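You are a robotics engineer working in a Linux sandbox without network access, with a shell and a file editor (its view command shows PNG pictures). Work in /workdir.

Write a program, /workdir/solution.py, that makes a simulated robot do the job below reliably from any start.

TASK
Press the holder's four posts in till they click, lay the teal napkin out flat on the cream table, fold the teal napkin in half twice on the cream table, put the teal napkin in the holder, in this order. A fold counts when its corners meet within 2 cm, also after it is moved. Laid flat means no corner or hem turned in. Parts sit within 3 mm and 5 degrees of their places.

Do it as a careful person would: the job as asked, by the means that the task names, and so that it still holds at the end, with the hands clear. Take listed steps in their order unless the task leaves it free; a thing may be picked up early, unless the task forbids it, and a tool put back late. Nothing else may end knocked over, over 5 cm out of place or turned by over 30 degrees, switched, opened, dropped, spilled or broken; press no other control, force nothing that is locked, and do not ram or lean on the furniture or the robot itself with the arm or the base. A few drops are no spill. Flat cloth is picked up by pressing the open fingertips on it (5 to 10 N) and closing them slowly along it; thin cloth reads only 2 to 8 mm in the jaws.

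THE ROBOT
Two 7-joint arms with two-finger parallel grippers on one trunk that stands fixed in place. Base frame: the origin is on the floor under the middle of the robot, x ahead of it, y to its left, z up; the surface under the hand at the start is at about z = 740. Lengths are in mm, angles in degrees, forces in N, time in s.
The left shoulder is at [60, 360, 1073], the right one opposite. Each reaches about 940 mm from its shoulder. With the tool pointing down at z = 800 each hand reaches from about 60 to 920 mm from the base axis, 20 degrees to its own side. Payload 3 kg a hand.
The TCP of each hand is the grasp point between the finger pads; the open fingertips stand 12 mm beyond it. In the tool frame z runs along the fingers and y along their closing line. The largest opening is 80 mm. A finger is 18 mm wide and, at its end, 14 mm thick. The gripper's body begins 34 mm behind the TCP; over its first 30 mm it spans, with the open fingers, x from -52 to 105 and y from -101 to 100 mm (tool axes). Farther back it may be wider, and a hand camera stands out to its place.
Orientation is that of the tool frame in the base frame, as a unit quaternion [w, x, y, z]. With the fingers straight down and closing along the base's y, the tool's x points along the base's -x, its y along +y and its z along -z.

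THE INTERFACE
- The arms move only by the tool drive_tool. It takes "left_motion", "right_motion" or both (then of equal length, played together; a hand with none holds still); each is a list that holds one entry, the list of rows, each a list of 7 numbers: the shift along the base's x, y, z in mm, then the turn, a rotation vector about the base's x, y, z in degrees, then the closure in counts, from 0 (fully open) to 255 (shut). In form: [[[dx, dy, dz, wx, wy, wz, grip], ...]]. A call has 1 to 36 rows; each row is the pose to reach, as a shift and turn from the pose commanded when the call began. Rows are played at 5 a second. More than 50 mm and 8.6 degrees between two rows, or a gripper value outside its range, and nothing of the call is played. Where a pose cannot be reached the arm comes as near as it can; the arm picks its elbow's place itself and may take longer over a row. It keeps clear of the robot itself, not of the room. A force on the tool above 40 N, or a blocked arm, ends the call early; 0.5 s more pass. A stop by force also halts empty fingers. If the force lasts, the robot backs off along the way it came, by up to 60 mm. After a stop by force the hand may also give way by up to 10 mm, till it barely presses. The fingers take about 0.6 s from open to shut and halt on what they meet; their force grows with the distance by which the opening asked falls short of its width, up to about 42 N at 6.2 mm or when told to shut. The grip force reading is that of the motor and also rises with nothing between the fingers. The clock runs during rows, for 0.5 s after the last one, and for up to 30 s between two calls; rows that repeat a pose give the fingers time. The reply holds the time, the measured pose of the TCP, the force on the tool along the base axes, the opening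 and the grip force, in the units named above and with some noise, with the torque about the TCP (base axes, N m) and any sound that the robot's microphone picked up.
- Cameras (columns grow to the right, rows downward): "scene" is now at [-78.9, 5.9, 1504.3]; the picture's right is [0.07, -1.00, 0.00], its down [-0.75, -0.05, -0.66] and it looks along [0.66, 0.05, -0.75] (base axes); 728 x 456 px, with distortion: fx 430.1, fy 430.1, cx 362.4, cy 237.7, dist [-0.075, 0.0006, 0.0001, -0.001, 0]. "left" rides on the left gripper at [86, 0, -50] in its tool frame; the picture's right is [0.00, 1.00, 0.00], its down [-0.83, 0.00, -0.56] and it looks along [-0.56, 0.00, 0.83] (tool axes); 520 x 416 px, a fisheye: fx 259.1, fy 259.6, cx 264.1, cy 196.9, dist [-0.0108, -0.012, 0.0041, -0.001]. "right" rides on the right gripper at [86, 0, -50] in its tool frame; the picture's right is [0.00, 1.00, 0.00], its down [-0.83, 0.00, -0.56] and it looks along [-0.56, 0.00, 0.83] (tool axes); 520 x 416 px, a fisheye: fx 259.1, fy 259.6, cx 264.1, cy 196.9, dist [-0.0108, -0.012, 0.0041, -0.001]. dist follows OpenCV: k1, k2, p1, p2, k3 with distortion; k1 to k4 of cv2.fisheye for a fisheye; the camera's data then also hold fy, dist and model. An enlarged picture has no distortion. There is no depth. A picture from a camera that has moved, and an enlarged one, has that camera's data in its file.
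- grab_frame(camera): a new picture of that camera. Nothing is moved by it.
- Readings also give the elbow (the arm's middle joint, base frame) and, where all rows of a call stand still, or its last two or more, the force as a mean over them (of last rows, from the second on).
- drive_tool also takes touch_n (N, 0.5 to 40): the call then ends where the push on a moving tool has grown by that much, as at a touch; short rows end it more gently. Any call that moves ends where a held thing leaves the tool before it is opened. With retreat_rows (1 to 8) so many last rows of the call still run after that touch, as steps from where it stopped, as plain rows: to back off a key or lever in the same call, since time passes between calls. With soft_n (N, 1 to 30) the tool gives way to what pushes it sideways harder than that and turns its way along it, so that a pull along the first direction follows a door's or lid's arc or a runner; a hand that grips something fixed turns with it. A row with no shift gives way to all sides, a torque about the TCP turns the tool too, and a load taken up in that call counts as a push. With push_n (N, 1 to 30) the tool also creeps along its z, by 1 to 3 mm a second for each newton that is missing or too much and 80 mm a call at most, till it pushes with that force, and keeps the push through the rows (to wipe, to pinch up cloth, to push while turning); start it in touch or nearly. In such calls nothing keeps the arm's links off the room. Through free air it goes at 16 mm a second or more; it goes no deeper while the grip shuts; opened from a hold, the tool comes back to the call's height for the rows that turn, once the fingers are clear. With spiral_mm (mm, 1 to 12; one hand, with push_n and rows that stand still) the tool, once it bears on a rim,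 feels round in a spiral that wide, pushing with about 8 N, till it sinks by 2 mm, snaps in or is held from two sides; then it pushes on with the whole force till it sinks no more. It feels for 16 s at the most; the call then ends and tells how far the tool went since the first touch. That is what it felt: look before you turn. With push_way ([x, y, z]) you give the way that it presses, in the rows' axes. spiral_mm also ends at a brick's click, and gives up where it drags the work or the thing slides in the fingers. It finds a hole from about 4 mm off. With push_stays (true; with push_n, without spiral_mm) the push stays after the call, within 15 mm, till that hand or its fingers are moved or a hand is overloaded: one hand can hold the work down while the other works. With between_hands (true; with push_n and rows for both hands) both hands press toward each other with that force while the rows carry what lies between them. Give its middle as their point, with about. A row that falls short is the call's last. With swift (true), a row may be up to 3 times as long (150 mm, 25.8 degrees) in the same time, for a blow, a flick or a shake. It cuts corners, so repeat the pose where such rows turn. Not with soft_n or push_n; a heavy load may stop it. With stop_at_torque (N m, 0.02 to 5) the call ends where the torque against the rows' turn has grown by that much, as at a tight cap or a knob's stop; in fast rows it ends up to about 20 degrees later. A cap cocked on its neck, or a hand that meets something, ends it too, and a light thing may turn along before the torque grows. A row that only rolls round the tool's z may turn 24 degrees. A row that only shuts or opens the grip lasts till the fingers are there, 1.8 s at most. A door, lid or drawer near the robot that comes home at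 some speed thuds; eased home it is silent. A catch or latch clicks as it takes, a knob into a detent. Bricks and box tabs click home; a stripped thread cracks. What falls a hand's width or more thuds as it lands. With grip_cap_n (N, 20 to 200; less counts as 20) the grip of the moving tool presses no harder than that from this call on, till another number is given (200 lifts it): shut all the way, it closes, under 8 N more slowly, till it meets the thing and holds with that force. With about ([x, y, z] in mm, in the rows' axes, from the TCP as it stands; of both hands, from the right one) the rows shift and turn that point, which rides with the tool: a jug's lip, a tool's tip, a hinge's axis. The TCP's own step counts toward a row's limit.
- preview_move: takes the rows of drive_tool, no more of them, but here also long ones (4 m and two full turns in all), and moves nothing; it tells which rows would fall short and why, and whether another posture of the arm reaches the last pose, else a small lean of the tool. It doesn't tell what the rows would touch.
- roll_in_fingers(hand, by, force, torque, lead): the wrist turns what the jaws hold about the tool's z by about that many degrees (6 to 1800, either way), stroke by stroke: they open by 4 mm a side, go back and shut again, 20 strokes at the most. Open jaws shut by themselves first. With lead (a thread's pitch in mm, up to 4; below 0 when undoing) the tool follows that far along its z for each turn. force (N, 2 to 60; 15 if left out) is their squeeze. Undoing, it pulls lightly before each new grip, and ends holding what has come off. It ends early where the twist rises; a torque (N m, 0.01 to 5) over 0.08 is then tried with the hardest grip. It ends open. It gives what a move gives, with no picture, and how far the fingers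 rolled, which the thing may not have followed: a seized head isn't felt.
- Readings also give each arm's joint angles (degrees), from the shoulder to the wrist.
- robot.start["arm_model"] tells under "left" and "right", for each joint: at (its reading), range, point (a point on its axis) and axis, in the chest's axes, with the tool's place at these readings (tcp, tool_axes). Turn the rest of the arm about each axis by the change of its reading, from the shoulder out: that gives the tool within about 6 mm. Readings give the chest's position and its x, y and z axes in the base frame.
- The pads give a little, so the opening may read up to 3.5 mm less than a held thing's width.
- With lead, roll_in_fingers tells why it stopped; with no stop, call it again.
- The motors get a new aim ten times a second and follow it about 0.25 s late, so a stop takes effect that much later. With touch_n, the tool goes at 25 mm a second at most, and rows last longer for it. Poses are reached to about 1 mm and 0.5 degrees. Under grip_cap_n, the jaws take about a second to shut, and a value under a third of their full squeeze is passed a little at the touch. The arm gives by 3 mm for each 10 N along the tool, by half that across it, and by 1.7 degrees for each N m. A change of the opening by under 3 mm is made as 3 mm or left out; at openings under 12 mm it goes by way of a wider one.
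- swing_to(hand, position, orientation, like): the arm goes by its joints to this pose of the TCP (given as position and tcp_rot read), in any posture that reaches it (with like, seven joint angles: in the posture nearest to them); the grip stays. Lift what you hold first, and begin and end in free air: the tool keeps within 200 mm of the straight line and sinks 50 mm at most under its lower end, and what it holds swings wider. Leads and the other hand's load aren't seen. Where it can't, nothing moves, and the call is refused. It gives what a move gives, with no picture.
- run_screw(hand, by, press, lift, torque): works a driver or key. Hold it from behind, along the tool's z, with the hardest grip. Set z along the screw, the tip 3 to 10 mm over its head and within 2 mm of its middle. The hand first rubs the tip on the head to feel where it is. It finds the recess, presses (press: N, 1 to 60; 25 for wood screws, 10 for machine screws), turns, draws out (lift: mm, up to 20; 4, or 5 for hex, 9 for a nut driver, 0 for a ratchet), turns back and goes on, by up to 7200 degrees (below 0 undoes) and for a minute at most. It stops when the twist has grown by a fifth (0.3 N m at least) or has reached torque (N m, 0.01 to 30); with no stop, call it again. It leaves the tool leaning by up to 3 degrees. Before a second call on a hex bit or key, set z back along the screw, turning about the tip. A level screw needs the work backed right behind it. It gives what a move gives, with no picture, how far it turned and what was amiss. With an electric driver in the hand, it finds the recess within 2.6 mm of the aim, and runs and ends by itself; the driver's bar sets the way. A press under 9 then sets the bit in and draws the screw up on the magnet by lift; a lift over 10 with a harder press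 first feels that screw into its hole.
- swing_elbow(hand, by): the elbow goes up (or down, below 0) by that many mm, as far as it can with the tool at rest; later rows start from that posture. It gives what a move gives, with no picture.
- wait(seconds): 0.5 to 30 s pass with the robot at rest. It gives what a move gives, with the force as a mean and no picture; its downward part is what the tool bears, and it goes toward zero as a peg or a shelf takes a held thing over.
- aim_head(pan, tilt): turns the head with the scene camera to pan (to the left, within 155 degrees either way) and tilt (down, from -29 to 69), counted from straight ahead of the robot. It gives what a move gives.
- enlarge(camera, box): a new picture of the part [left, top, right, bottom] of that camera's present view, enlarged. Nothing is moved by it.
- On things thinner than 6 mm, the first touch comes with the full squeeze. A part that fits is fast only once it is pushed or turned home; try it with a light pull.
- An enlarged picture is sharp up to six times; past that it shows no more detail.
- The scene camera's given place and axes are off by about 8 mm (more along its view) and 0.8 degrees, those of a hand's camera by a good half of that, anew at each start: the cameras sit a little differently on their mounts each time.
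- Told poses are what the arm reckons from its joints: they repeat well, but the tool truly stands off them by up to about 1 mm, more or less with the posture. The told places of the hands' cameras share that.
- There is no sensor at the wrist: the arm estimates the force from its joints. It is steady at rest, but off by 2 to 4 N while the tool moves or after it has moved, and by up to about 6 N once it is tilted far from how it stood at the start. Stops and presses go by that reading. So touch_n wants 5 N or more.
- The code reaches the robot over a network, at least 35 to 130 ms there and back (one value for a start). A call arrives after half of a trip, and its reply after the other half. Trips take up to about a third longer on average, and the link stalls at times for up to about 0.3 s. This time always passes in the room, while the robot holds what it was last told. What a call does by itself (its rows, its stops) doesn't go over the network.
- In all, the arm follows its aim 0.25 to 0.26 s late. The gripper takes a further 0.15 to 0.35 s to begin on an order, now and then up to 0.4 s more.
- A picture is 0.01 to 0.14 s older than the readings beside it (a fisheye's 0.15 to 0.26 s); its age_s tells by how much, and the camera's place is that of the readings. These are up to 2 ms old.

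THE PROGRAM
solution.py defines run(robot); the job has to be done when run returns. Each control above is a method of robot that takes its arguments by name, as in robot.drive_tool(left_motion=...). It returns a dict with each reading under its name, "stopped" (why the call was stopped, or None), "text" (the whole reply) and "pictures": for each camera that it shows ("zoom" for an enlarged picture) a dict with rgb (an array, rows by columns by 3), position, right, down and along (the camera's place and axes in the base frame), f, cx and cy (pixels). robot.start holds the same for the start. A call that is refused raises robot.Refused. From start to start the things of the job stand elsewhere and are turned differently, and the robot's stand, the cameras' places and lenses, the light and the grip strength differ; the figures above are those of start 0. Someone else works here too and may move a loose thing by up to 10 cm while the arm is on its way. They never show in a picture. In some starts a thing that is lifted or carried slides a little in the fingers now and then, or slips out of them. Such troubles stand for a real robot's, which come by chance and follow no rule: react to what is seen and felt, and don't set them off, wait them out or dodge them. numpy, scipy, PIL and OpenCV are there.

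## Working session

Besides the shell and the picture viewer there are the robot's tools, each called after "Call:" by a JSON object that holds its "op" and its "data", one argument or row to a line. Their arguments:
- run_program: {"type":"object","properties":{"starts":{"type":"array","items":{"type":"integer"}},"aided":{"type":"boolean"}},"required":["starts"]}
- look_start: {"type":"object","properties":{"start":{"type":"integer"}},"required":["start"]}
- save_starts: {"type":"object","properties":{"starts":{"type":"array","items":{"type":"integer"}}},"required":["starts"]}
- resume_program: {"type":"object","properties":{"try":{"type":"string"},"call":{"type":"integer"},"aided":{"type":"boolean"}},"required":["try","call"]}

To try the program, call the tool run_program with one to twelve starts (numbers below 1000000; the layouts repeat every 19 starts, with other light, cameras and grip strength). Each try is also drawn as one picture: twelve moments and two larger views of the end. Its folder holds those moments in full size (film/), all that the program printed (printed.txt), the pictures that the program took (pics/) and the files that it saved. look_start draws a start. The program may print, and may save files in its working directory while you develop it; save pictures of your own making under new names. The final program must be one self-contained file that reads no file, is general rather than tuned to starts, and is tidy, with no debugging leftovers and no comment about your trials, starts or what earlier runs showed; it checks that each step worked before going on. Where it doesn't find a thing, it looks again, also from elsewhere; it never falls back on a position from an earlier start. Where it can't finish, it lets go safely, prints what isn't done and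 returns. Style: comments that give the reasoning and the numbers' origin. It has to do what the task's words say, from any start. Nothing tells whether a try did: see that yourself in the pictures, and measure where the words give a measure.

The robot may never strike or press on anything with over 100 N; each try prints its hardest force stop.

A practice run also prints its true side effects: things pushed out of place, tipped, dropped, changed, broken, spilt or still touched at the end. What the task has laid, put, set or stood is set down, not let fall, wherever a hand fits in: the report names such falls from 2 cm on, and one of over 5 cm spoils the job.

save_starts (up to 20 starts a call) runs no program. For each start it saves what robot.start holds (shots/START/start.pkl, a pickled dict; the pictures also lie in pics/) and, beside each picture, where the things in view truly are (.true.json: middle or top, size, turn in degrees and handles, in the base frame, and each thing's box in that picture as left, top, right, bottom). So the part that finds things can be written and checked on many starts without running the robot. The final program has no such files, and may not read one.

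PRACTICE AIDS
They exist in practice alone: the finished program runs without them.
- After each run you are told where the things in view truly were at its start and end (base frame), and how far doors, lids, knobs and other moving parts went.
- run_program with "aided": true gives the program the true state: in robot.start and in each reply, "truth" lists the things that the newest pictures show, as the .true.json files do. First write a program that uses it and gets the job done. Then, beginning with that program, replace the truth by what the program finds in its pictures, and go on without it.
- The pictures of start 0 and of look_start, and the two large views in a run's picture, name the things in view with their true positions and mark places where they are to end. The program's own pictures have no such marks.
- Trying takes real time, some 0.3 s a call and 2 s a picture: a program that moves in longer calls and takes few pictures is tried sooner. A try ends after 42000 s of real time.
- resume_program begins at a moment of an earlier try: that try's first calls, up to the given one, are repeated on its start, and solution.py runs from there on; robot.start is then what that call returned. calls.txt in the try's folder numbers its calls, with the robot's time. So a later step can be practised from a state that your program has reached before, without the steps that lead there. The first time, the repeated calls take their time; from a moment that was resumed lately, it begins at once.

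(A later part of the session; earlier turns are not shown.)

```bash
cd /workdir; python - <<'E'
exec(open('/tmp/ed.py').read())
sub(A,'''(hand == "right" or elbow_of(hand, wrist)[1] < ELBOW_MAX_Y))''','''(hand == "right" or elbow_of(hand, wrist)[1] < max(ELBOW_MAX_Y, wrist[1])))''')
sub(A,'''ELBOW_MAX_Y = 405.0                 # the elbow is some 70 mm thick, and the wall on the left may stand at 515''',
'''ELBOW_MAX_Y = 388.0                 # the elbow bulges by 95 mm, and the wall on the left may stand at 515''')
sub(A,'''    def wait(self, seconds):''','''    def raise_elbow(self, hand):
        """Brings an elbow that has dodged outward back over its arm, with the tool at rest."""
        try:
            self.note(self.robot.swing_elbow(hand=hand, by=80.0))
        except self.robot.Refused:
            log("      elbow refused")  # DEV
            pass

    def wait(self, seconds):''')
# ---- posts
sub(D,'''        self.room.in_block = [0, 1, 2, 3] * 2    # seats that may hold a post, each to be tried twice
''','''        room.in_block = [0, 1, 2, 3] * 2    # each seat is tried twice
''')
sub(D,'''        self.clicks = 0     ''','''        self.fumbles = 0                    # how often a lying post has not been got hold of
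        self.uncovered = False              # whether the napkin has been moved away for the present post
        self.chance = np.random.default_rng(0)
        self.clicks = 0     ''')
sub(D,'''        if not self.room.grip_post("left", pose, POST_FOOT_Z):
            return None
''','''        if not self.room.grip_post("left", pose, POST_FOOT_Z):
            if self.uncover(placed(SEATS, self.room.block), 40.0):
                self.room.in_block = [0, 1, 2, 3] * 2
            return None
''')
between(D,"    def take_lying(self","        self.lift(giver)",'''    def lying_grips(self, post, level, offsets, turns, tilts, jaws):
        """(hand, pose) of the clear grips on a lying post, the plainest first.

        Offsets are along and across the post, turns count from its direction; some chance varies a second try.
        """
        grips = []
        for hand, offset, turn, tilt in itertools.product(HANDS, offsets, turns, tilts):
            place = at(placed(offset, post), level + dip(tilt) + 1.5)
            middle = bearing(hand, place) + np.mean(ROLL_RANGE[hand])
            pose = tilted(place, middle + wrap(post[2] + turn - middle), tilt)
            if self.room.clear(hand, pose, jaws) and reaches(hand, pose.at_height(TRAVEL_Z)):
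                cost = abs(wrap(turn, 90)) + abs(tilt) + 0.5 * np.linalg.norm(offset) - min(self.room.leeway(pose, jaws), 10)
                grips.append((cost + 10 * self.fumbles * self.chance.random(), hand, pose))
        return [grip[1:] for grip in sorted(grips, key=lambda grip: grip[0])]

    def grip_lying(self, hand, pose, jaws, width):
        """Comes straight down to that pose and shuts the jaws; True if they then read that width."""
        self.room.park([OTHER[hand]])
        self.room.travel(hand, pose.at_height(TRAVEL_Z), opening=jaws)
        self.rig.go({hand: pose.at_height(HOLDER_Z + 85)}, speed=100)     # the fingers are still over any post
        self.room.settle(hand, pose.at_height(HOLDER_Z + 85))
        self.rig.go({hand: pose}, touch_n=8)
        if self.rig.pose(hand).p[2] < pose.p[2] + 4:
            self.rig.set_jaws([hand], 0.0, rows=3)
        log("  lying grip", hand, pose, self.rig.pose(hand), self.rig.width(hand))  # DEV
        if abs(self.rig.width(hand) - width) < 4.0:
            return True
        self.fumbles += 1
        self.rig.set_jaws([hand], jaws, rows=3)
        self.rig.go({hand: self.rig.pose(hand).at_height(TRAVEL_Z)}, speed=150)
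        return False

    def free_lying(self, post, level):
        """Lays a post that lies hemmed in on open table, or else slides the holder away from it."""
        room, tilts = self.room, (0, 12, -15, -28, -40)
        spot = room.open_spot(90.0)
        # Across it anywhere; or, where it lies along a rim, from end to end.
        for offsets, turns, jaws, width in (
                ([(0, 0), (-12, 0), (12, 0), (-24, 0), (24, 0)], (0, 25, -25, 180, 155, -155), POST_JAWS, 2 * POST_RADIUS),
                ([(0, 0), (0, 5.5), (0, -5.5)], (90, -90), FULL_OPEN, POST_LENGTH)):
            for hand, pose in self.lying_grips(post, level, offsets, turns, tilts, jaws):
                down = room.pose_at(hand, at(spot, pose.p[2] - level + TABLE_Z + 1), pose.yaw, tilts=(pose.tilt,))
                if down is None:
                    continue
                if self.grip_lying(hand, pose, jaws, width):
                    self.lift(hand)
                    room.travel(hand, down.moved(30 * UP))
                    self.rig.go({hand: down}, touch_n=7)
                    self.rig.set_jaws([hand], jaws, rows=6)
                    self.rig.go({hand: self.rig.pose(hand).at_height(TRAVEL_Z)}, speed=100)
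                return
        self.fumbles += 1
        if room.seated and level == TABLE_Z:
            room.slide_holder(room.holder + at(60 * unit(room.holder[:2] - post[:2]), 0), 20, 20)

    def take_lying(self, post, level):
        """One hand takes a lying post by its foot and offers the ball to the other, which is returned."""
        # The ball must point away from the camera, where the hand's body is short.
        grips = self.lying_grips(post, level, [(12.0 - POST_LENGTH / 2, 0.0)], range(-30, 31, 10), (0, 12, -15, -28), POST_JAWS)
        if not grips or self.fumbles % 3 == 2:
            self.fumbles += bool(grips)
            return self.free_lying(post, level)
        giver, pose = grips[0]
        taker = OTHER[giver]
        if not self.grip_lying(giver, pose, POST_JAWS, 2 * POST_RADIUS):
            return None
''')
between(D,"    def take_loose(self","    def push_down",'''    def seek(self):
        """The post that is neither in the block nor in the holder, as `examine` gives it; or None."""
        room = self.room
        stake = [at(p, z) for p in rectangle(16, 16) for z in (HOLDER_Z, POST_FOOT_Z + POST_LENGTH + 2)]
        known = [stake + at(placed(HOLES[k], room.holder), 0) for k in room.seated]
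        known += [stake + at(placed(SEATS[k], room.block), 0) for k in set(room.in_block)]
        known += [np.array([at(p, z) for p in placed(rectangle(*BLOCK_SIZE), room.block) for z in (TABLE_Z, BLOCK_Z)])]
        for camera, view in self.views_of_table():
            for _ in range(2):
                bar = find_beech_bar(view, room.cream[camera], room.table, known)
                if bar is None:
                    break
                if self.uncover([bar[:2]], 0.0):
                    return self.seek()
                found = self.examine(view, bar)
                if found and found[0] > LOOSE_SEEN:
                    return found
                known.append(np.array([at(p, TABLE_Z + 12) for p in placed(rectangle(60, 12), bar)]))
        return self.seek() if self.uncover() else None

    def uncover(self, places=None, margin=0.0):
        """Takes the napkin away if it lies at any of those places, or wherever it lies; once for each post."""
        if self.uncovered:
            return False
        self.room.park()
        outline = Outline(self.room.look_from(HEAD_AIMS[0]), self.room.cream["scene"], self.room.table, TABLE_Z + 10)
        if not outline.found or places is not None and max(map(outline.depth, places)) < -margin:
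            return False
        self.uncovered = True
        Hands(self.room).heap_aside(outline)
        self.rig.wait(4)    # a post may be rolling off it
        self.room.refind_block()
        return True

    def take_loose(self, hole):
        """Takes the post that was stood for the other hand, or seeks one that has fallen or been moved."""
        stood, self.stood, self.offset = self.stood, None, None
        if stood is not None:
            return self.take_upright(stood, TABLE_Z, hole)
        room = self.room
        self.rig.wait(6)    # a fallen post rolls on for some seconds
        room.refind_holder()
        room.refind_block()
        found = self.seek()
        if found is None:   # it is not on the table, so it may have dropped back into its seat
            self.loose, room.in_block = False, room.in_block + [k for k in range(4) if k not in room.in_block]
            return None
        _, lying, post, level = found
        if lying and self.uncover(placed(rectangle(POST_LENGTH, 30.0), post), 10.0):
            return None
        return self.take_lying(post, level) if lying else self.take_upright(post, level, hole)

''')
sub(D,'''                self.room.seated.add(hole)
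''','''                self.room.seated.add(hole)
                self.fumbles, self.uncovered = 0, False
''')
sub(D,'''        if not self.room.in_block:
            raise Trouble("a post is missing")
''','''        if not self.room.in_block:      # one has been knocked out of it
            self.loose = True
            return None
''')
sub(D,"for _ in range(20):     # a post","for _ in range(28):     # a post")
sub(D,'''            if len(self.room.seated) == 4:
                return''','''            if len(self.room.seated) == 4:
                self.room.in_block = []
                return''')
sub(D,'''raise Trouble("a post would not go in")''','''raise Trouble("a post was lost or would not go in")''')
sub(E_,'''    def side(self, angle):''','''    def depth(self, place):
        """How far inside the outline a place lies."""
        return cv2.pointPolygonTest(self.points.astype(np.float32), (float(place[0]), float(place[1])), True)

    def side(self, angle):''')
E
grep -n "sight_block" -A3 src/c_room.py | head -5
```

```text
254:    def sight_block(self):
255-        """The block's exact pose from close by; if it has been moved, the head finds it again."""
256-        for _ in range(3):
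257-            spot = at(self.block, 915.0)
```

```bash
cd /workdir; python - <<'E'
exec(open('/tmp/ed.py').read())
sub(C,'''"""The block's exact pose from close by; if it has been moved, the head finds it again."""''',
'''"""Takes the block's exact pose from close by, True if it could; if it has been moved, the head finds it again."""''')
sub(C,'''                    if exact is not None and near:
                        return
''','''                    if exact is not None and near:
                        return True
''')
sub(C,'''        raise Trouble("the posts' block could not be made out")
''','''        return False
''')
sub(D,'''        self.room.sight_block()
''','''        if not (self.room.sight_block() or self.uncover() and self.room.sight_block()):
            raise Trouble("the posts' block could not be made out")
''')
sub(D,'''                self.room.in_block = [0, 1, 2, 3] * 2
            return None''','''                self.doubt_seats()
            return None''')
sub(D,'''            self.loose, room.in_block = False, room.in_block + [k for k in range(4) if k not in room.in_block]
''','''            self.loose = False
            self.doubt_seats()
''')
sub(D,'''    def take_from_block(self):''','''    def doubt_seats(self):
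        """Has the seats that were thought to be empty tried once more."""
        self.room.in_block += [k for k in range(4) if k not in self.room.in_block]

    def take_from_block(self):''')
sub(D,"Hands(self.room).heap_aside(outline)","Hands(self.room).heap_aside(outline, [] if places is None else places)")

# ---- shape
sub(E_,'''        labels, count = ndimage.label(ndimage.binary_erosion(self.teal & self.mask))
''','''        labels, count = ndimage.label(ndimage.binary_erosion(self.teal & self.mask))
        # The sixteenth largest patch as a share of a cell; the erosion takes 0.07 off it.
        self.least_cell = np.sort(np.r_[np.zeros(16), np.bincount(labels.ravel())[1:]])[-16] * (self.chart.step / CELL) ** 2
''')
sub(E_,'''    def depth(self, place):''','''    def corners(self):
        """(place, way out) of the outermost points along the four diagonals of its box."""
        ways = [heading(self.box[2] + turn) for turn in (45, 135, 225, 315)]
        return [(self.points[self.points @ out > np.max(self.points @ out) - 3].mean(0), out) for out in ways]

    def depth(self, place):''')
sub(E_,'''def tint_across(view''','''def bluntness(view, cream, place, out):
    """How wide the cloth is 6 mm behind its outermost point near a place, with its pale border.

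    An open corner gives 14 to 27 mm, one that is turned in 30 and more.
    """
    steps = np.arange(-45.0, 45.1, 0.5)
    grid = place + steps[:, None, None] * out + steps[:, None] * left_of(out)
    grid = np.dstack([grid, np.full(grid.shape[:2], TABLE_Z + 2)])
    tint, gap = view.sample(grid, tints(view, cream))[..., 0], ndimage.distance_transform_edt(~teal_in(view, cream, grid)) * 0.5
    table = (gap > 16) & (gap < 30) & seen(view, grid)
    if not table.any() or gap.min() > 0:
        return np.inf
    # The border is bluer than the table by 0.06 and more.
    cloth = ndimage.binary_opening((tint < np.median(tint[table]) - 0.04) & (gap < 14) & seen(view, grid), iterations=3)
    widths = cloth.sum(1) * 0.5
    end = max(np.flatnonzero(widths > 1), default=0)
    return widths[end - 12] if 12 <= end < len(steps) - 1 else np.inf


def tint_across(view''')

# ---- hands
between(F,"    def footprint(self","    def apart(self",'''    @staticmethod
    def footprint(pose):
        """The outline of the hand's body from above."""
        return cv2.convexHull(np.vstack([pose.p + HAND_BODY @ pose.rot.T, pose.p])[:, :2].astype(np.float32))

''')
sub(F,'''                         for tilt in (0, 12, -15, 25, -28))
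                pose = next((pose for pose in poses if self.clear(hand, pose, pinch.jaws)), None)''',
'''                         for tilt in (0, 12, -15, 22, -28))
                # With the wrist nearly straight the arm misjudges its push, by as much as 60 N.
                pose = next((pose for pose in poses if self.room.clear(hand, pose, pinch.jaws)
                             and (wrist_bend(hand, pose) > 20 or not pinch.push)), None)''')
sub(F,"all(self.clear(hand, pose) for stop in way","all(self.room.clear(hand, pose, 0.0) for stop in way")
sub(F,'''    def press(self, force, hands):''','''    def descend(self, poses, jaws=None):
        """Comes down to those poses; from a post's height on by touch, since things may have been moved."""
        self.rig.go({h: pose.at_height(max(min(self.rig.pose(h).p[2], OVER_POSTS), pose.p[2] + 20)) for h, pose in poses.items()},
                    speed=150, opening=jaws)
        self.rig.go(poses, speed=40, touch_n=12)

    def press(self, force, hands):''')
sub(F,'''        self.rig.go({h: pose.moved(30 * UP) for h, pose in poses.items()}, speed=150, opening=jaws)
        self.rig.go({h: pose.moved((10 if push else HOVER(self.room)) * UP) for h, pose in poses.items()}, speed=40)
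''','''        self.descend({h: pose.moved((10 if push else 7) * UP) for h, pose in poses.items()}, jaws)
''')
sub(F,'''# the TCP with the fingertips on the table
''','''# the TCP with the fingertips on the table
OVER_POSTS = 835.0          # the TCP with the fingertips 10 mm over a post
BRUSH_GAP = 4.5             # fingertips so high pass over flat cloth and catch what stands up from it
''')
sub(F,'''            if "blocked" in str(reply["stopped"]) or max(np.linalg.norm(self.rig.force(hand)) for hand in now) > 25:
                break
''','''            if "blocked" in str(reply["stopped"]):
                self.rig.raise_elbow("left")
            elif max(np.linalg.norm(self.rig.force(hand)) for hand in now) > 25:
                break
''')
between(F,"    def let_go(self",None,'''    def set_down(self):
        """Where a carry has ended early, takes the cloth down to the middle of the lane."""
        if any(self.holds(h) and pose.p[2] > self.room.level_at(pose.p) + TIP + 40 for h, pose in self.poses().items()):
            hold = Hold(self.poses())
            log("  set down", self.poses())  # DEV
            high = max(TRAVEL_Z, *(pose.p[2] for pose in self.poses().values()))
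            spot = np.array([self.room.table[0] - 20, self.room.lane])
            self.carry([hold.poses(hold.middle, high, hold.angle), hold.poses(spot - [60, 0], high, hold.angle / 2),
                        hold.poses(spot, OVER_POSTS, 0)], 120)
            if all(pose.p[2] < OVER_POSTS + 10 for pose in self.poses().values()):
                self.descend({h: pose.at_height(TOUCH_Z + 14) for h, pose in self.poses().items()})

    def let_go(self, shifts=None):
        """Opens the jaws and rises."""
        self.set_down()
        self.work_jaws(max(pinch.jaws for pinch in self.pinches.values()),
                       shifts or {h: -pinch.sweep for h, pinch in self.pinches.items()}, 6)
        self.shift(40 * UP, speed=80)
        self.rig.go({h: pose.at_height(max(pose.p[2], TRAVEL_Z + 55)) for h, pose in self.poses().items()})

    def heap_aside(self, outline, avoid):
        """Lifts the napkin by a pinch near its middle, but off the places to avoid, and heaps it on open table."""
        spot = self.room.open_spot(130.0)

        def route(hold):
            return [hold.poses(place, TOUCH_Z + z, 0) for place, z in
                    ((hold.middle, 150), (hold.middle, 350), (spot - [50, 0], 350), (spot, 150), (spot + [40, 0], 25))]

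        places = [place for place in Chart(outline.middle, 120.0, 20.0).grid(0)[..., :2].reshape(-1, 2)
                  if outline.depth(place) > 20 and all(dist(place, other) > 45 for other in avoid)]
        for place, hand in itertools.product(sorted(places, key=lambda place: dist(place, outline.middle)), HANDS):
            pinches = {hand: Pinch(place, 0, 56.0, slack=90)}
            poses = self.plan(pinches, route)
            if poses:
                if self.hover(pinches, poses) and self.pinch(poses):
                    self.carry(route(Hold(self.poses())), 120)
                return self.let_go()

    def stroke(self, place, out):
        """(hand, first pose, last pose) of a stroke outward over a corner, with the camera over that corner; or None."""
        strokes = []
        for hand, tilt, turn in itertools.product(HANDS, (0, 12, -15, -28), range(-180, 181, 30)):
            ends = [tilted(at(place + step * out, TABLE_Z + dip(tilt) + BRUSH_GAP), bearing(hand, place) + turn, tilt)
                    for step in (-52, 30)]
            if all(self.room.clear(hand, pose, 0.0) for pose in ends) and reaches(hand, ends[0].at_height(TRAVEL_Z + 55)):
                cost = abs(tilt) + 15 * heading(ends[0].yaw) @ out + 0.05 * abs(turn) - 10 * SIDE[hand] * out[1]
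                strokes.append((cost, hand, *ends))
        return min(strokes, key=lambda stroke: stroke[0])[1:] if strokes else None

    def brush(self, hand, first, last):
        """Makes that stroke with shut fingers; it opens a flap that lies on top and draws out a ruck."""
        self.descend({hand: first}, 0.0)
        self.rig.go({hand: last}, speed=40, touch_n=12)
        self.shift(25 * UP, [hand], speed=80)
''')
sub(C,'''        self.home = None ''','''        self.lane = 0.0         # the y along which the napkin is worked
        self.home = None ''')
t=open(G).read().replace("        self.lane = 0.0\n","").replace("self.lane","self.room.lane").replace("hands.clear(hand, deeper","self.room.clear(hand, deeper"); open(G,'w').write(t)
sub(G,"        self.room.lane = min(","        room.lane = min(")
sub(G,'''    def is_flat(self, outline):
        """A full square with four true corners; a hem turned in takes 23 mm off a side."""
        return (sum(tip.true for tip in outline.tips) == 4 and outline.fill > 0.945
                and outline.area > 0.945 * (NAPKIN - LINE) ** 2)
''','''    def blunt_corners(self, outline):
        """Looks at each corner from close by and brushes out what doesn't end in a point; returns what still doesn't."""
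        room, blunt = self.room, []
        for place, out in sorted(outline.corners(), key=lambda corner: corner[1][1]):
            stroke = self.hands.stroke(place, out)
            if stroke is None:
                blunt.append(place)
                continue
            hand, first, last = stroke
            room.park([OTHER[hand]])
            for brushed in (False, True):
                room.travel(hand, first.at_height(TRAVEL_Z), rest=1)
                view = room.look(hand)
                width = bluntness(view, room.cream[hand], place, out)
                keep(room, "corner", view, hand); log("  corner", hand, place.astype(int), width, first, corner_truth(self.rig, view, place))  # DEV
                if width < POINTED:
                    break
                if brushed:
                    blunt.append(place)
                else:
                    self.hands.brush(hand, first, last)
        return blunt

    def lay_flat(self):
        """Takes the napkin up and lays it down till it lies flat, and returns its outline."""
        tucked, flipped = 0, False
        for _ in range(24):
            outline, blunt = self.see("s0"), []
            if flipped or outline.least_cell > 0.55 and outline.area > 0.93 * (NAPKIN - LINE) ** 2:
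                blunt = self.blunt_corners(outline)
                outline = self.see("s0b")
                # A hem turned in leaves its cells under 0.7; ridges left by the fingers take them to 0.72 at worst.
                if not blunt and outline.least_cell > 0.7 and outline.fill > 0.935 and outline.area > 0.955 * (NAPKIN - LINE) ** 2:
                    return outline
                tucked = tucked + 1 if blunt and not flipped else 0
            for tip in outline.tips:
                if any(dist(tip.place, place) < 45 for place in blunt):
                    tip.true, tip.opening = False, max(tip.opening, 110)
            # A corner that stays turned in after hanging free is creased under; face down, it can be brushed open.
            flipped = tucked >= 2
            log(" blunt", [b.astype(int) for b in blunt], "flip" * flipped)  # DEV
            if not any(self.spread(outline, pinches, angle, -way if flipped else way)
                       for _, pinches, angle, way in self.moves(outline) if len(pinches) == 2 or not flipped) and not flipped:
                raise Trouble("no part of the napkin can be reached")
        raise Trouble("the napkin would not lie flat")
''')
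sub(G,'''        return Pinch(tip.place - 28 * tip.out, angle_of(tip.out) + 90, slack=60)''',
'''        """A blunt tip may be a corner that is turned in; the pinch keeps behind that, or it would set the crease."""
        depth = 28 if tip.true else np.interp(tip.opening, (95, 110), (28, 48))
        return Pinch(tip.place - depth * tip.out, angle_of(tip.out) + 90, slack=60)''')
sub(G,"if 300 < span < 385 and max(left.opening, right.opening) < 115 and","if 300 < span < 385 and max(left.opening, right.opening) < 105 and left.true and right.true and")
between(G,"    def open_further(self","    # -- folding --","")
sub(G,'''NEAREST_X = 310.0 ''','''POINTED = 28.5          # between the bluntness of an open corner and that of one turned in
NEAREST_X = 310.0 ''')
# the hands keep their gap: only the mean of the sideways shifts is used
sub(G,'''            sights[hand] = view, shift
        return sights
''','''            sights[hand] = view, shift
        # Closer than 150 mm the arms dodge each other, and the left one meets the wall: so the hands keep their gap.
        hold = Hold(poses)
        if 0 < hold.gap < 175:
            line = left_of(heading(hold.angle))
            mean = np.mean([shift @ line for _, shift in sights.values()])
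            sights = {hand: (view, shift + (mean - shift @ line) * line) for hand, (view, shift) in sights.items()}
        return sights
''')
sub(G,'''            if TAUT(self.room):  # DEV
                hands.draw_taut(Hold(hands.poses()).gap + 16, 3.0); self.rig.look("left"); log("  hang", round(Hold(hands.poses()).gap), told(self.rig)); way = route(Hold(hands.poses()))  # DEV
''','')
sub(G,", 0, ORDER(self.room))",", 0)")
sub(G,", middle, angle, order=(HANDS,)):",", middle, angle):")
sub(G,'''        log("  centring", centring(self.rig, poses, ahead, offset), order)  # DEV
        for group in order:
            held = hands.pinch({hand: poses[hand] for hand in group})
            if len(group) == 1: keep(self.room, "seq", self.rig.look("left"), "left")  # DEV
            if not held:
                break
''','''        log("  centring", centring(self.rig, poses, ahead, offset))  # DEV
        hands.pinch(poses)
''')
sub(G,"in CREASE(self.room):","in ((34.0, 9, 5, 0), (44.0, 7, 22, PINCH_PUSH)):")
sub(G,"self.take_crease(outline, 0, 75, route","self.take_crease(outline, 0, 76, route")
sub(G,'''"fill", round(outline.fill, 3),''','''"fill", round(outline.fill, 3), "cell", round(outline.least_cell, 2),''')
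Z='/workdir/src/zdev.py'
between(Z,"TAUT=",None,'''def corner_truth(rig,view,place):
    C=corners(rig)
    if C is None: return ''
    k=int(np.argmin(np.linalg.norm(C[:,:2]-place,axis=1))); out=unit(C[k,:2]-C[:,:2].mean(0))
    return f"c{k} out {(C[k,:2]-place)@out:.0f} z {C[k,2]-740:.0f}"
''')
sub(Z,"home=room.home,","home=room.home,lane=room.lane,")
sub(Z,"out.append(round(p.p[:2]@ahead-(f(lo)+f(hi))/2,1))","out.append(round(float(p.p[:2]@ahead-(f(lo)+f(hi))/2),1))")
E
cat > src/z18.py <<'E'
def run(robot):
    room=Room(robot); restore(room); rig=room.rig; n=Napkin(room); room.lane=186
    o=n.lay_flat(); log('FLAT')
E
python src/build.py z18.py state=043_start7
```

```text
2254 lines
```

Call:
{"op": "resume_program", "data": {
  "try": "043_start7",
  "call": 505,
  "aided": true
}}

```text
start 7: the program ran to its end; ended at 2015 s after 587 calls; force stops 0; side effects: none; picture: runs/049_start7/film.png
truly, at the start (base frame, mm): napkin holder middle [490.0, -12.0, 749.0], turned 87.0 degrees; beech post middle [468.0, 519.0, 778.0], turned -102.0 degrees; beech post middle [517.0, 509.0, 778.0], turned -102.0 degrees; beech post middle [566.0, 498.0, 778.0], turned -102.0 degrees; beech post middle [614.0, 488.0, 778.0], turned -102.0 degrees; teal napkin middle [484.0, 291.0, 764.0], its own corners [[411.0, 277.0, 741.0], [541.0, 198.0, 746.0], [450.0, 296.0, 812.0], [418.0, 423.0, 741.0]], 18% lying open; cream table top [570.0, 120.0, 740.0], turned -90.0 degrees; holder top [490.0, -12.0, 758.0], turned 87.0 degrees; drilled block middle [541.0, 504.0, 749.0], turned -102.0 degrees
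truly, at the end (base frame, mm): napkin holder middle [485.0, -235.0, 749.0], turned 88.0 degrees; beech post middle [363.0, -230.0, 779.0], turned -92.0 degrees; beech post middle [490.0, -113.0, 779.0], turned -68.0 degrees; beech post middle [480.0, -357.0, 779.0], turned -127.0 degrees; beech post middle [607.0, -240.0, 779.0], turned -89.0 degrees; teal napkin middle [576.0, 184.0, 741.0], its own corners [[755.0, 0.0, 744.0], [406.0, 14.0, 741.0], [391.0, 367.0, 741.0], [753.0, 363.0, 743.0]], 98% lying open; cream table top [570.0, 120.0, 740.0], turned -90.0 degrees; holder top [485.0, -235.0, 758.0], turned 88.0 degrees; drink can ring pull middle [503.0, -523.0, 1024.0], turned to -0.0 degrees (shut 0.0, open 100.0); drink can middle [498.0, -520.0, 968.0], turned -120.0 degrees
truly, parts that move: drink can ring pull turns from 0 (shut) to 100 (open) degrees: -0 at the start, -0 to -0 on the way, -0 at the end
```

```bash
cd /workdir; src/lg.sh runs/049_start7 1,60 150 "shift\|pinch\|taut\|hang"
```

```text
SEE s0 [576. 179. 0.] 366 362 fill 0.967 cell 0.84 area 128 C 4 | open 0.99 top 752 hems 356 340 366 373 diag 523 491 z [743 741 741 742] t 803
 corner right [400 16] 32.5 <[436.9 53.5 756.5] yaw 48> c1 out -8 z 1
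 corner right [400 16] 30.5 <[436.9 53.5 756.5] yaw 48> c1 out -2 z 1
 corner right [753 0] 22.5 <[717.1 37.4 758.4] yaw 147 lean [12.6 -8.1]> c0 out 13 z 3
 corner left [397 352] 14 <[434.1 315.5 756.5] yaw -31> c2 out 8 z 1
 corner left [750 354] 22.5 <[713.8 317.7 756.5] yaw -120> c3 out 13 z 2
SEE s0b [576. 179. 0.] 367 363 fill 0.965 cell 0.84 area 129 C 4 | open 0.99 top 751 hems 356 348 366 373 diag 523 497 z [743 741 741 742] t 840
 blunt [([400, 16])] 
 move tips 1 {'left': ([731, 336]), 'right': ([735, 20])}
SEE s0 [638. 174. 2.] 363 361 fill 0.962 cell 0.7 area 126 C 2 | open 0.95 top 759 hems 318 354 360 356 diag 498 483 z [741 741 741 741] t 881
 corner right [469 -2] 38.5 <[505. 35.7 756.5] yaw 71> c1 out -9 z 1
 corner right [469 -2] 45 <[505. 35.7 756.5] yaw 71> c1 out -9 z 1
 corner right [800 9] 26.5 <[762.6 45.5 759.3] yaw 207 lean [25. 12.5]> c0 out 9 z 1
 corner left [455 344] 34.5 <[493.2 308.9 756.5] yaw -32> c2 out 8 z 1
 corner left [455 344] 32.5 <[493.2 308.9 756.5] yaw -32> c2 out 10 z 1
 corner left [800 342] 22 <[764.5 304.8 756.5] yaw -31> c3 out 14 z 1
SEE s0b [638. 174. 2.] 364 362 fill 0.96 cell 0.7 area 126 C 2 | open 0.95 top 759 hems 318 356 360 356 diag 499 483 z [741 741 741 741] t 930
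 blunt [([469, -2]), ([455, 344])] flip
 move tips 1 {'left': ([488, 312]), 'right': ([501, 31])}
SEE s0 [664. 195. 87.] 351 305 fill 0.886 cell 0 area 95 C 1 | open 0.71 top 769 hems 268 330 195 327 diag 417 382 z [741 741 749 741] t 988
 corner right [508 34] 23.5 <[547. 68.9 756.5] yaw 41> c0 out 12 z 1
 corner left [822 348] 23.5 <[784.1 313.8 758.1] yaw -1 lean [12. -0.2]> c2 out -33 z 9
 corner left [537 331] 34.5 <[572.1 293.1 756.5] yaw -33> c3 out 2 z 1
 corner left [537 331] inf <[572.1 293.1 756.5] yaw -33> c3 out 51 z 1
SEE s0b [629. 229. 87.] 343 311 fill 0.902 cell 0 area 96 C 1 | open 0.72 top 769 hems 272 325 202 323 diag 415 385 z [741 742 750 741] t 1018
 blunt [([804, 17]), ([537, 331])] 
 move tips -1 {'left': ([530, 339]), 'right': ([493, 92])}
 stop: row 6 (right hand): the held thing left the tool {'left': <[ 840.8 320. 1106.9] yaw 49 lean [56.1 0.5]>, 'right': <[ 840.2 51.6 1106.9] yaw 139
SEE s0 [591. 297. 11.] 375 200 fill 0.633 cell 0 area 48 C 0 | open 0.38 top 772 hems 209 71 232 99 diag 140 296 z [741 752 742 741] t 1082
 blunt [] 
 move tips 1 {'left': ([623, 227])}
SEE s0 [672. 175. -21.] 348 197 fill 0.714 cell 0 area 49 C 0 | open 0.35 top 782 hems 68 234 67 305 diag 296 238 z [741 741 741 746] t 1119
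 blunt [] 
 preview right hand would fall short: row 2, 3, 4, 5, 6 (row 2: joint 7 at its end (1 is at the shoulder); short by 46 mm and 38 degrees; another post
 preview right hand would fall short: row 2, 3, 4, 5, 6 (row 2: joint 7 at its end (1 is at the shoulder); short by 46 mm and 38 degrees; another post
 preview left hand would fall short: row 7, 8, 11, 12, 13 (row 7: the arm would meet the other arm; short by 4 mm and 19 degrees; another posture of t
 preview left hand would fall short: row 2, 3, 4, 5 (row 2: the arm would meet the other arm; short by 7 mm and 1 degrees; another posture of the arm 
 preview left hand would fall short: row 2, 3, 4, 5 (row 2: the arm would meet the other arm; short by 6 mm and 0 degrees; another posture of the arm 
 preview left hand would fall short: row 2, 3, 4, 5 (row 2: the arm would meet the other arm; short by 6 mm and 2 degrees; another posture of the arm 
 move tips -1 {'left': ([541, 236]), 'right': ([726, 108])}
SEE s0 [514. 195. 84.] 352 289 fill 0.611 cell 0.02 area 62 C 1 | open 0.5 top 772 hems 328 342 73 257 diag 318 289 z [742 751 741 764] t 1174
 blunt [] 
 move tips 1 {'left': ([405, 340]), 'right': ([629, 176])}
SEE s0 [663. 194. -8.] 367 351 fill 0.835 cell 0 area 108 C 1 | open 0.82 top 763 hems 341 332 216 323 diag 481 357 z [741 744 741 741] t 1217
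 blunt [] 
 move tips -1 {'left': ([571, 293]), 'right': ([481, 66])}
SEE s0 [529. 222. -86.] 359 359 fill 0.881 cell 0.28 area 114 C 2 | open 0.87 top 762 hems 327 349 241 297 diag 491 345 z [741 749 741 741] t 1280
 blunt [] 
 move tips 1 {'left': ([668, 383]), 'right': ([681, 82])}
SEE s0 [643. 178. 4.] 369 359 fill 0.929 cell 0.67 area 123 C 2 | open 0.93 top 761 hems 330 344 348 357 diag 500 474 z [751 746 741 741] t 1323
 corner right [481 -3] 26 <[515.9 35.2 756.5] yaw 70> c0 out 13 z 11
 corner left [797 28] 29.5 <[758.4 62.6 759.3] yaw -204 lean [ 25.5 -11.5]> c1 out 4 z 6
 corner left [797 28] 32 <[758.4 62.6 759.3] yaw -204 lean [ 25.5 -11.5]> c1 out 32 z 1
 corner left [459 339] 19 <[499.1 305.3 756.5] yaw -33> c3 out -19 z 1
 corner left [792 361] 17.5 <[758. 322.5 756.5] yaw -120> c2 out 11 z 1
SEE s0b [665. 156. 4.] 369 365 fill 0.941 cell 0.76 area 127 C 2 | open 0.96 top 757 hems 329 345 353 360 diag 507 473 z [750 741 741 741] t 1364
 blunt [([797, 28])] 
 move tips -1 {'left': ([500, 301]), 'right': ([523, -8])}
SEE s0 [557. 198. -88.] 363 362 fill 0.956 cell 0.68 area 126 C 3 | open 0.95 top 756 hems 338 355 354 353 diag 513 476 z [741 755 741 741] t 1408
 corner right [389 13] 23 <[425. 51.7 756.5] yaw 49> c0 out 10 z 1
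```

```bash
cd /workdir; src/lg.sh runs/049_start7 61,140 130 "shift\|pinch\|taut\|hang\|preview" | sed 's/ <\[.*> / /; s/| open/|/; s/diag.*//; s/{.left.: //; s/.right.: //' ; python /tmp/top.py 6 180 049_start7:0..4,11..30
```

```text
 blunt [([732, 32]), ([383, 353])] flip
 move tips -1 ([702, 358]), ([698, 59])}
 stop: row 7 (left hand): the held thing left the tool <[704.2 359.6 753.8] yaw -44>, <[701.4 63.6 753.9] yaw 49
SEE s0 [536. 178. 88.] 364 306 fill 0.946 cell 0 area 105 C 1 | 0.81 top 760 hems 258 328 292 361 
 corner right [679 -6] 23.5 c0 out 9 z 5
 corner right [386 14] 23 c1 out -25 z 15
 corner left [667 344] 21.5 c3 out 16 z 1
 corner left [393 362] 17 c2 out -19 z 1
SEE s0b [536. 178. 88.] 364 306 fill 0.946 cell 0 area 105 C 1 | 0.81 top 760 hems 258 328 292 361 
 blunt [] 
 move tips 1 ([640, 308]), ([661, 13])}
SEE s0 [661. 204. -89.] 362 351 fill 0.904 cell 0 area 115 C 2 | 0.86 top 767 hems 300 361 335 333 
 blunt [] 
 move tips -1 ([518, 357]), ([523, 45])}
SEE s0 [540. 191. -89.] 364 361 fill 0.948 cell 0.61 area 125 C 1 | 0.95 top 758 hems 331 350 343 353 
 corner right [388 24] 27 c1 out 6 z 1
 corner right [719 23] 27 c0 out 6 z 12
 corner left [373 355] 24.5 c2 out 8 z 1
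 corner left [703 361] 22 c3 out 14 z 1
SEE s0b [540. 192. -89.] 364 361 fill 0.948 cell 0.61 area 125 C 1 | 0.95 top 758 hems 331 350 343 353 
 blunt [] 
 move tips 1 ([670, 327]), ([699, 42])}
SEE s0 [658. 183. -87.] 361 354 fill 0.926 cell 0.4 area 118 C 2 | 0.88 top 766 hems 302 360 345 339 
 blunt [] 
 move tips -1 ([503, 324]), ([518, 21])}
SEE s0 [545. 185. 2.] 364 362 fill 0.936 cell 0.58 area 123 C 2 | 0.94 top 755 hems 339 336 327 359 
 corner right [389 25] 21.5 c1 out 6 z 1
 corner right [720 16] 21.5 c0 out 13 z 5
 corner left [388 341] 36.5 c2 out 5 z 1
 corner left [388 341] 19.5 c2 out 36 z 4
 corner left [709 360] 22 c3 out 11 z 2
SEE s0b [544. 186. 1.] 366 363 fill 0.949 cell 0.6 area 126 C 3 | 0.97 top 755 hems 339 348 360 359 
 blunt [] 
 move tips 1 ([689, 342]), ([699, 34])}
SEE s0 [661. 164. 6.] 363 362 fill 0.924 cell 0.51 area 121 C 1 | 0.9 top 771 hems 293 348 351 325 
 blunt [] 
 move tips -1 ([492, 305]), ([544, 21])}
SEE s0 [537. 170. 88.] 363 363 fill 0.931 cell 0.18 area 122 C 2 | 0.93 top 758 hems 278 322 357 347 
 blunt [] 
 move tips 1 ([673, 290]), ([687, 16])}
SEE s0 [651. 208. 86.] 363 360 fill 0.929 cell 0.58 area 121 C 3 | 0.9 top 760 hems 351 355 353 335 
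 blunt [] 
 move hem -1 ([492, 367]), ([471, 76])}
SEE s0 [574. 184. -0.] 364 362 fill 0.96 cell 0.71 area 127 C 3 | 0.97 top 757 hems 348 333 362 363 
 corner right [747 6] 27.5 c0 out 10 z 4
 corner right [406 30] 39 c1 out -4 z 0
 corner right [406 30] 14 c1 out 13 z 1
 corner left [744 354] 21 c3 out 12 z 3
 corner left [395 359] 19.5 c2 out 8 z 1
SEE s0b [574. 184. -0.] 365 363 fill 0.967 cell 0.83 area 128 C 4 | 0.98 top 751 hems 349 353 362 363 
FLAT
```

View /workdir/v/a.png

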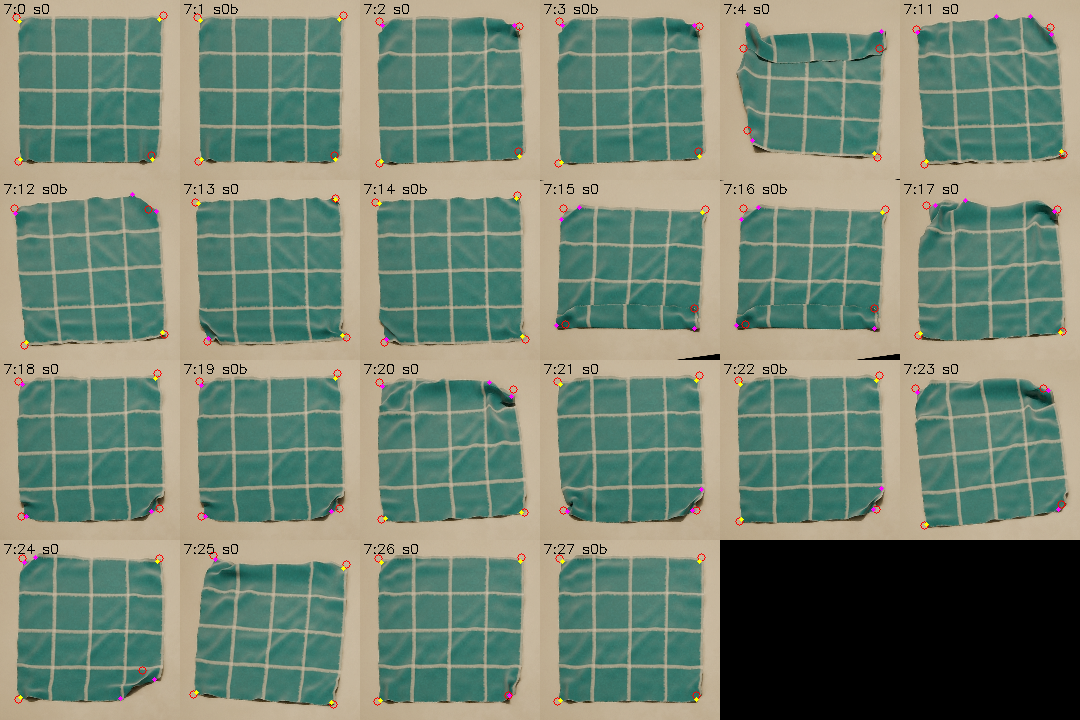

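```bash
cd /workdir; python - <<'E'
exec(open('/tmp/ed.py').read())
between(E_,"def bluntness(view","def tint_across",'''def find_corner(view, cream, place, out):
    """The cloth's outermost point near a place, pale border included, and its width 6 mm behind that; or None.

    An open corner is 14 to 27 mm wide there, one that is turned in 30 and more.
    """
    steps = np.arange(-70.0, 70.1, 0.5)
    grid = place + steps[:, None, None] * out + steps[:, None] * left_of(out)
    grid = np.dstack([grid, np.full(grid.shape[:2], TABLE_Z + 2)])
    teal, visible = teal_in(view, cream, grid), seen(view, grid)
    tint, gap = view.sample(grid, tints(view, cream))[..., 0], ndimage.distance_transform_edt(~teal) * 0.5
    table = (gap > 16) & (gap < 30) & visible
    if not (teal.any() and table.any()):
        return None
    # The border is bluer than the table by 0.06 and more.
    cloth = ndimage.binary_opening((tint < np.median(tint[table]) - 0.04) & (gap < 14) & visible, iterations=3)
    end = max(np.flatnonzero(cloth.sum(1) > 2), default=0)
    if not 12 <= end < len(steps) - 1:
        return None
    return grid[end - 6][cloth[end - 6]].mean(0)[:2] + 3 * out, cloth[end - 12].sum() * 0.5


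''')
between(E_,"    def corners(self):","    def depth(self",'''    def corners(self):
        """The tips that lie outermost along the four diagonals of its box, each with that diagonal."""
        ways = [heading(self.box[2] + turn) for turn in (45, 135, 225, 315)]
        return [(max(self.tips, key=lambda tip: tip.place @ out), out) for out in ways]

''')
sub(E_,'''        self.true = False   # whether it is one of the napkin's own corners
''','''        self.true = False   # whether it is one of the napkin's own corners
        self.blunt = False  # whether a close look has shown it to be turned in
''')
between(G,"    def blunt_corners(self","    def tip_worth",'''    def open_corner(self, place, out):
        """Brushes out the corner near that place; returns where it is, and whether it then ends in a point."""
        room, found = self.room, None
        for brushed in (False, True):
            stroke = self.hands.stroke(place, out)
            if stroke is None:
                break
            hand, first, last = stroke
            room.park([OTHER[hand]])
            room.travel(hand, first.at_height(TRAVEL_Z), rest=1)
            view = room.look(hand)
            found = find_corner(view, room.cream[hand], place, out)
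            keep(room, "corner", view, hand); log("  corner", hand, place.astype(int), found and (found[0].astype(int), found[1]), corner_truth(self.rig, view, place))  # DEV
            if found is None:
                break
            ends = [pose.moved(at(found[0] - place, 0)) for pose in (first, last)]
            place = found[0]
            if not brushed and all(room.clear(hand, pose, 0.0) for pose in ends):
                room.travel(hand, ends[0].at_height(TRAVEL_Z))
                self.hands.brush(hand, *ends)
        return place, found is not None and found[1] < POINTED

    def trailed(self, place):
        """How far behind the hands a place lay when they last let go."""
        return 0.0 if self.laid is None else (self.laid[0] - place) @ self.laid[1]

    def lay_flat(self):
        """Takes the napkin up and lays it down till it lies flat, and returns its outline."""
        tucks, by_hem = 0, False
        for _ in range(20):
            outline = self.see("s0")
            if outline.area > 0.72 * TEAL_AREA and outline.fill > 0.83:
                # Corners that were held by their tips may have turned under; a brush would set that crease.
                every = by_hem or outline.least_cell > 0.78 and outline.area > 0.96 * TEAL_AREA
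                corners = [self.open_corner(tip.place, out) for tip, out in sorted(outline.corners(), key=lambda c: c[1][1])
                           if tip.opening < 135 and (every or self.trailed(tip.place) > 190)]
                blunt = [place for place, pointed in corners if not pointed]
                outline = self.see("s0b")
                # A hem turned in leaves its cells under 0.7; ridges left by the fingers take them to 0.72 at worst.
                if (len(corners) == 4 and not blunt and outline.least_cell > 0.7 and outline.fill > 0.935
                        and outline.area > 0.955 * TEAL_AREA):
                    return outline
                for tip in outline.tips:
                    tip.blunt = any(dist(tip.place, place) < 45 for place in blunt)
                tucks += outline.area > 0.85 * TEAL_AREA and any(self.trailed(place) > 190 for place in blunt)
                log(" blunt", [b.astype(int) for b in blunt], "tucks", tucks)  # DEV
            for _, pinches, angle, way in self.moves(outline):
                by_hem = any(next(iter(pinches.values())).sweep)
                # A corner that stays turned in after hanging free is creased under; face down, it can be brushed open.
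                flip = tucks >= (1 if by_hem else 3)
                if self.spread(outline, pinches, angle, -way if flip else way):
                    log(" flipped" * flip)  # DEV
                    tucks, by_hem = (0, False) if flip else (tucks, by_hem)
                    break
            else:
                raise Trouble("no part of the napkin can be reached")
        raise Trouble("the napkin would not lie flat")

''')
between(G,'''        behind = 0.0 if self.laid''',"    def pair_worth",'''        if tip.blunt:
            return 0.0
        return ((3.0 if tip.true else np.interp(tip.opening, (60, 100, 140), (1.6, 1.0, 0.2)))
                + np.interp(self.trailed(tip.place), (70, 220), (0, 2)))

''')
sub(G,"depth = 28 if tip.true else np.interp(tip.opening, (95, 110), (28, 48))","depth = 48 if tip.blunt else 28 if tip.true else np.interp(tip.opening, (100, 115), (28, 48))")
sub(G,"if 300 < span < 385 and max(left.opening, right.opening) < 105 and left.true and right.true and outline.area > 0.6 * NAPKIN ** 2:",
'''if (300 < span < 385 and outline.area > 0.63 * TEAL_AREA
                        and all(tip.opening < 122 and not tip.blunt for tip in (left, right))):''')
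sub(G,"moves.append((worth + 2, self.hem","moves.append((worth + 3, self.hem")
sub(G,"POINTED = 28.5","TEAL_AREA = (NAPKIN - LINE) ** 2\nPOINTED = 28.5")
E
python src/build.py z18.py state=043_start7
```

```text
2273 lines
```

Call:
{"op": "resume_program", "data": {
  "try": "043_start7",
  "call": 505,
  "aided": true
}}

```text
start 7: the program ran to its end; ended at 2187 s after 746 calls; force stops 0; side effects: none; picture: runs/050_start7/film.png
truly, at the start (base frame, mm): napkin holder middle [490.0, -12.0, 749.0], turned 87.0 degrees; beech post middle [468.0, 519.0, 778.0], turned -102.0 degrees; beech post middle [517.0, 509.0, 778.0], turned -102.0 degrees; beech post middle [566.0, 498.0, 778.0], turned -102.0 degrees; beech post middle [614.0, 488.0, 778.0], turned -102.0 degrees; teal napkin middle [484.0, 291.0, 764.0], its own corners [[411.0, 277.0, 741.0], [541.0, 198.0, 746.0], [450.0, 296.0, 812.0], [418.0, 423.0, 741.0]], 18% lying open; cream table top [570.0, 120.0, 740.0], turned -90.0 degrees; holder top [490.0, -12.0, 758.0], turned 87.0 degrees; drilled block middle [541.0, 504.0, 749.0], turned -102.0 degrees
truly, at the end (base frame, mm): napkin holder middle [485.0, -235.0, 749.0], turned 88.0 degrees; beech post middle [363.0, -230.0, 779.0], turned -92.0 degrees; beech post middle [490.0, -113.0, 779.0], turned -68.0 degrees; beech post middle [480.0, -357.0, 779.0], turned -127.0 degrees; beech post middle [607.0, -240.0, 779.0], turned -89.0 degrees; teal napkin middle [609.0, 187.0, 741.0], its own corners [[422.0, 0.0, 741.0], [785.0, 2.0, 750.0], [797.0, 365.0, 741.0], [427.0, 375.0, 741.0]], 99% lying open; cream table top [570.0, 120.0, 740.0], turned -90.0 degrees; holder top [485.0, -235.0, 758.0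], turned 88.0 degrees; drink can ring pull middle [503.0, -523.0, 1024.0], turned to -0.0 degrees (shut 0.0, open 100.0); drink can middle [498.0, -520.0, 968.0], turned -120.0 degrees
truly, parts that move: drink can ring pull turns from 0 (shut) to 100 (open) degrees: -0 at the start, -0 to -0 on the way, -0 at the end
```

```bash
cd /workdir; cat > /tmp/fl.sh <<'E'
#!/bin/bash
/workdir/src/lg.sh runs/$1 ${2:-1,60} 150 "shift\|pinch\|taut\|hang\|preview\|^$" | sed 's/ <\[.*> / /; s/| open/|/; s/diag.* t / t /; s/{.left.: //; s/.right.: //; s/[][(),]//g; s/corner \(.\)[a-z]*/\1/; s/  */ /g; s/^SEE //'
E
chmod +x /tmp/fl.sh; /tmp/fl.sh 050_start7 1,70
```

```text
s0 576. 179. 0. 366 362 fill 0.967 cell 0.84 area 128 C 4 | 0.99 top 752 hems 356 340 366 373 t 803
 r 397 17 400 10 39.5 c1 out -9 z 1
 r 400 10 399 4 38.5 c1 out -8 z 1
 r 755 1 759 -3 24 c0 out 13 z 3
 r 759 -3 759 -3 24.5 c0 out 6 z 2
 l 397 353 394 358 16.5 c2 out 7 z 1
 l 394 358 394 363 16.5 c2 out 4 z 1
 l 750 356 760 358 21.5 c3 out 11 z 2
 l 760 358 762 359 22.5 c3 out 6 z 3
s0b 575. 179. 0. 367 363 fill 0.968 cell 0.87 area 129 C 4 | 0.99 top 748 hems 355 351 368 374 t 878
 blunt 399 4 tucks 0
 move hem 1 751 332 750 25}
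s0 612. 191. -1. 375 362 fill 0.949 cell 0.82 area 129 C 3 | 0.98 top 752 hems 354 356 368 358 t 917
 r 786 17 789 12 24 c0 out 11 z 3
 r 789 12 787 4 24.5 c0 out 11 z 3
 r 425 24 430 15 39 c1 out -9 z 1
 r 430 15 430 15 39 c1 out -12 z 1
 l 799 338 795 360 25 c3 out 17 z 1
 l 795 360 799 365 22 c3 out 9 z 2
 l 434 373 431 378 16.5 c2 out 8 z 1
 l 431 378 430 379 15.5 c2 out 2 z 1
s0b 609. 189. -1. 369 362 fill 0.969 cell 0.88 area 130 C 4 | 0.99 top 748 hems 353 356 369 371 t 996
 blunt 430 15 tucks 1
 move hem -1 785 337 779 30}
 flipped
s0 533. 202. -90. 363 325 fill 0.937 cell 0.07 area 111 C 2 | 0.84 top 762 hems 266 361 286 322 t 1032
 r 694 31 686 27 41.5 c1 out -10 z 13
 r 686 27 688 25 34.5 c1 out 4 z 17
 l 680 383 686 387 15 c2 out 10 z 1
 l 686 387 686 388 15 c2 out 3 z 1
s0b 533. 202. -90. 363 325 fill 0.938 cell 0.07 area 111 C 2 | 0.85 top 762 hems 275 369 286 322 t 1077
 blunt 688 25 tucks 0
 move tips 1 663 361 660 57}
s0 651. 171. 5. 364 363 fill 0.953 cell 0.72 area 126 C 2 | 0.96 top 758 hems 338 350 350 371 t 1129
 r 489 -22 483 -26 21.5 c0 out 12 z 1
 r 483 -26 483 -26 21 c0 out 5 z 1
 l 469 336 459 336 23.5 c3 out 11 z 6
 l 459 336 457 336 24 c3 out 5 z 1
s0b 651. 172. -85. 364 364 fill 0.951 cell 0.72 area 126 C 2 | 0.96 top 758 hems 338 350 352 371 t 1158
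 blunt tucks 0
 move hem -1 469 310 491 3}
s0 575. 190. -1. 366 364 fill 0.956 cell 0.77 area 127 C 4 | 0.97 top 758 hems 357 359 352 341 t 1195
 r 748 14 742 15 38 c1 out -4 z 18
 r 742 15 743 14 36.5 c1 out 3 z 17
 r 393 16 389 12 27 c0 out 10 z 1
 r 389 12 389 6 24 c0 out 10 z 1
 l 748 361 754 368 15 c2 out 11 z 1
 l 754 368 755 369 14 c2 out 3 z 1
 l 402 352 414 376 33 c3 out -1 z 1
 l 414 376 395 363 35.5 c3 out -2 z 1
s0b 575. 189. -0. 368 363 fill 0.962 cell 0.89 area 129 C 4 | 0.98 top 757 hems 358 360 356 356 t 1272
 blunt 743 14 395 363 tucks 1
 move tips 1 728 343 718 48}
s0 650. 173. -89. 363 360 fill 0.951 cell 0.67 area 124 C 2 | 0.95 top 757 hems 330 348 344 369 t 1322
 r 479 -13 474 -16 24 c0 out 9 z 1
 r 474 -16 475 -15 24.5 c0 out 5 z 1
 l 471 346 467 348 23.5 c3 out 9 z 1
 l 467 348 465 349 23.5 c3 out 6 z 1
s0b 650. 172. -89. 365 361 fill 0.948 cell 0.66 area 125 C 2 | 0.95 top 757 hems 332 348 345 372 t 1363
 blunt tucks 1
 move hem 1 475 323 482 11}
 flipped
s0 655. 201. 88. 362 335 fill 0.933 cell 0.16 area 113 C 2 | 0.84 top 766 hems 261 351 273 328 t 1401
 r 503 35 501 31 40 c1 out -7 z 1
 r 501 31 499 31 40.5 c1 out -8 z 1
 l 509 387 503 388 17.5 c2 out 7 z 5
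 l 503 388 503 388 18.5 c2 out 2 z 5
s0b 655. 201. 88. 363 335 fill 0.933 cell 0.16 area 113 C 2 | 0.85 top 766 hems 263 353 273 328 t 1442
 blunt 499 31 tucks 1
 move tips -1 523 364 532 69}
```

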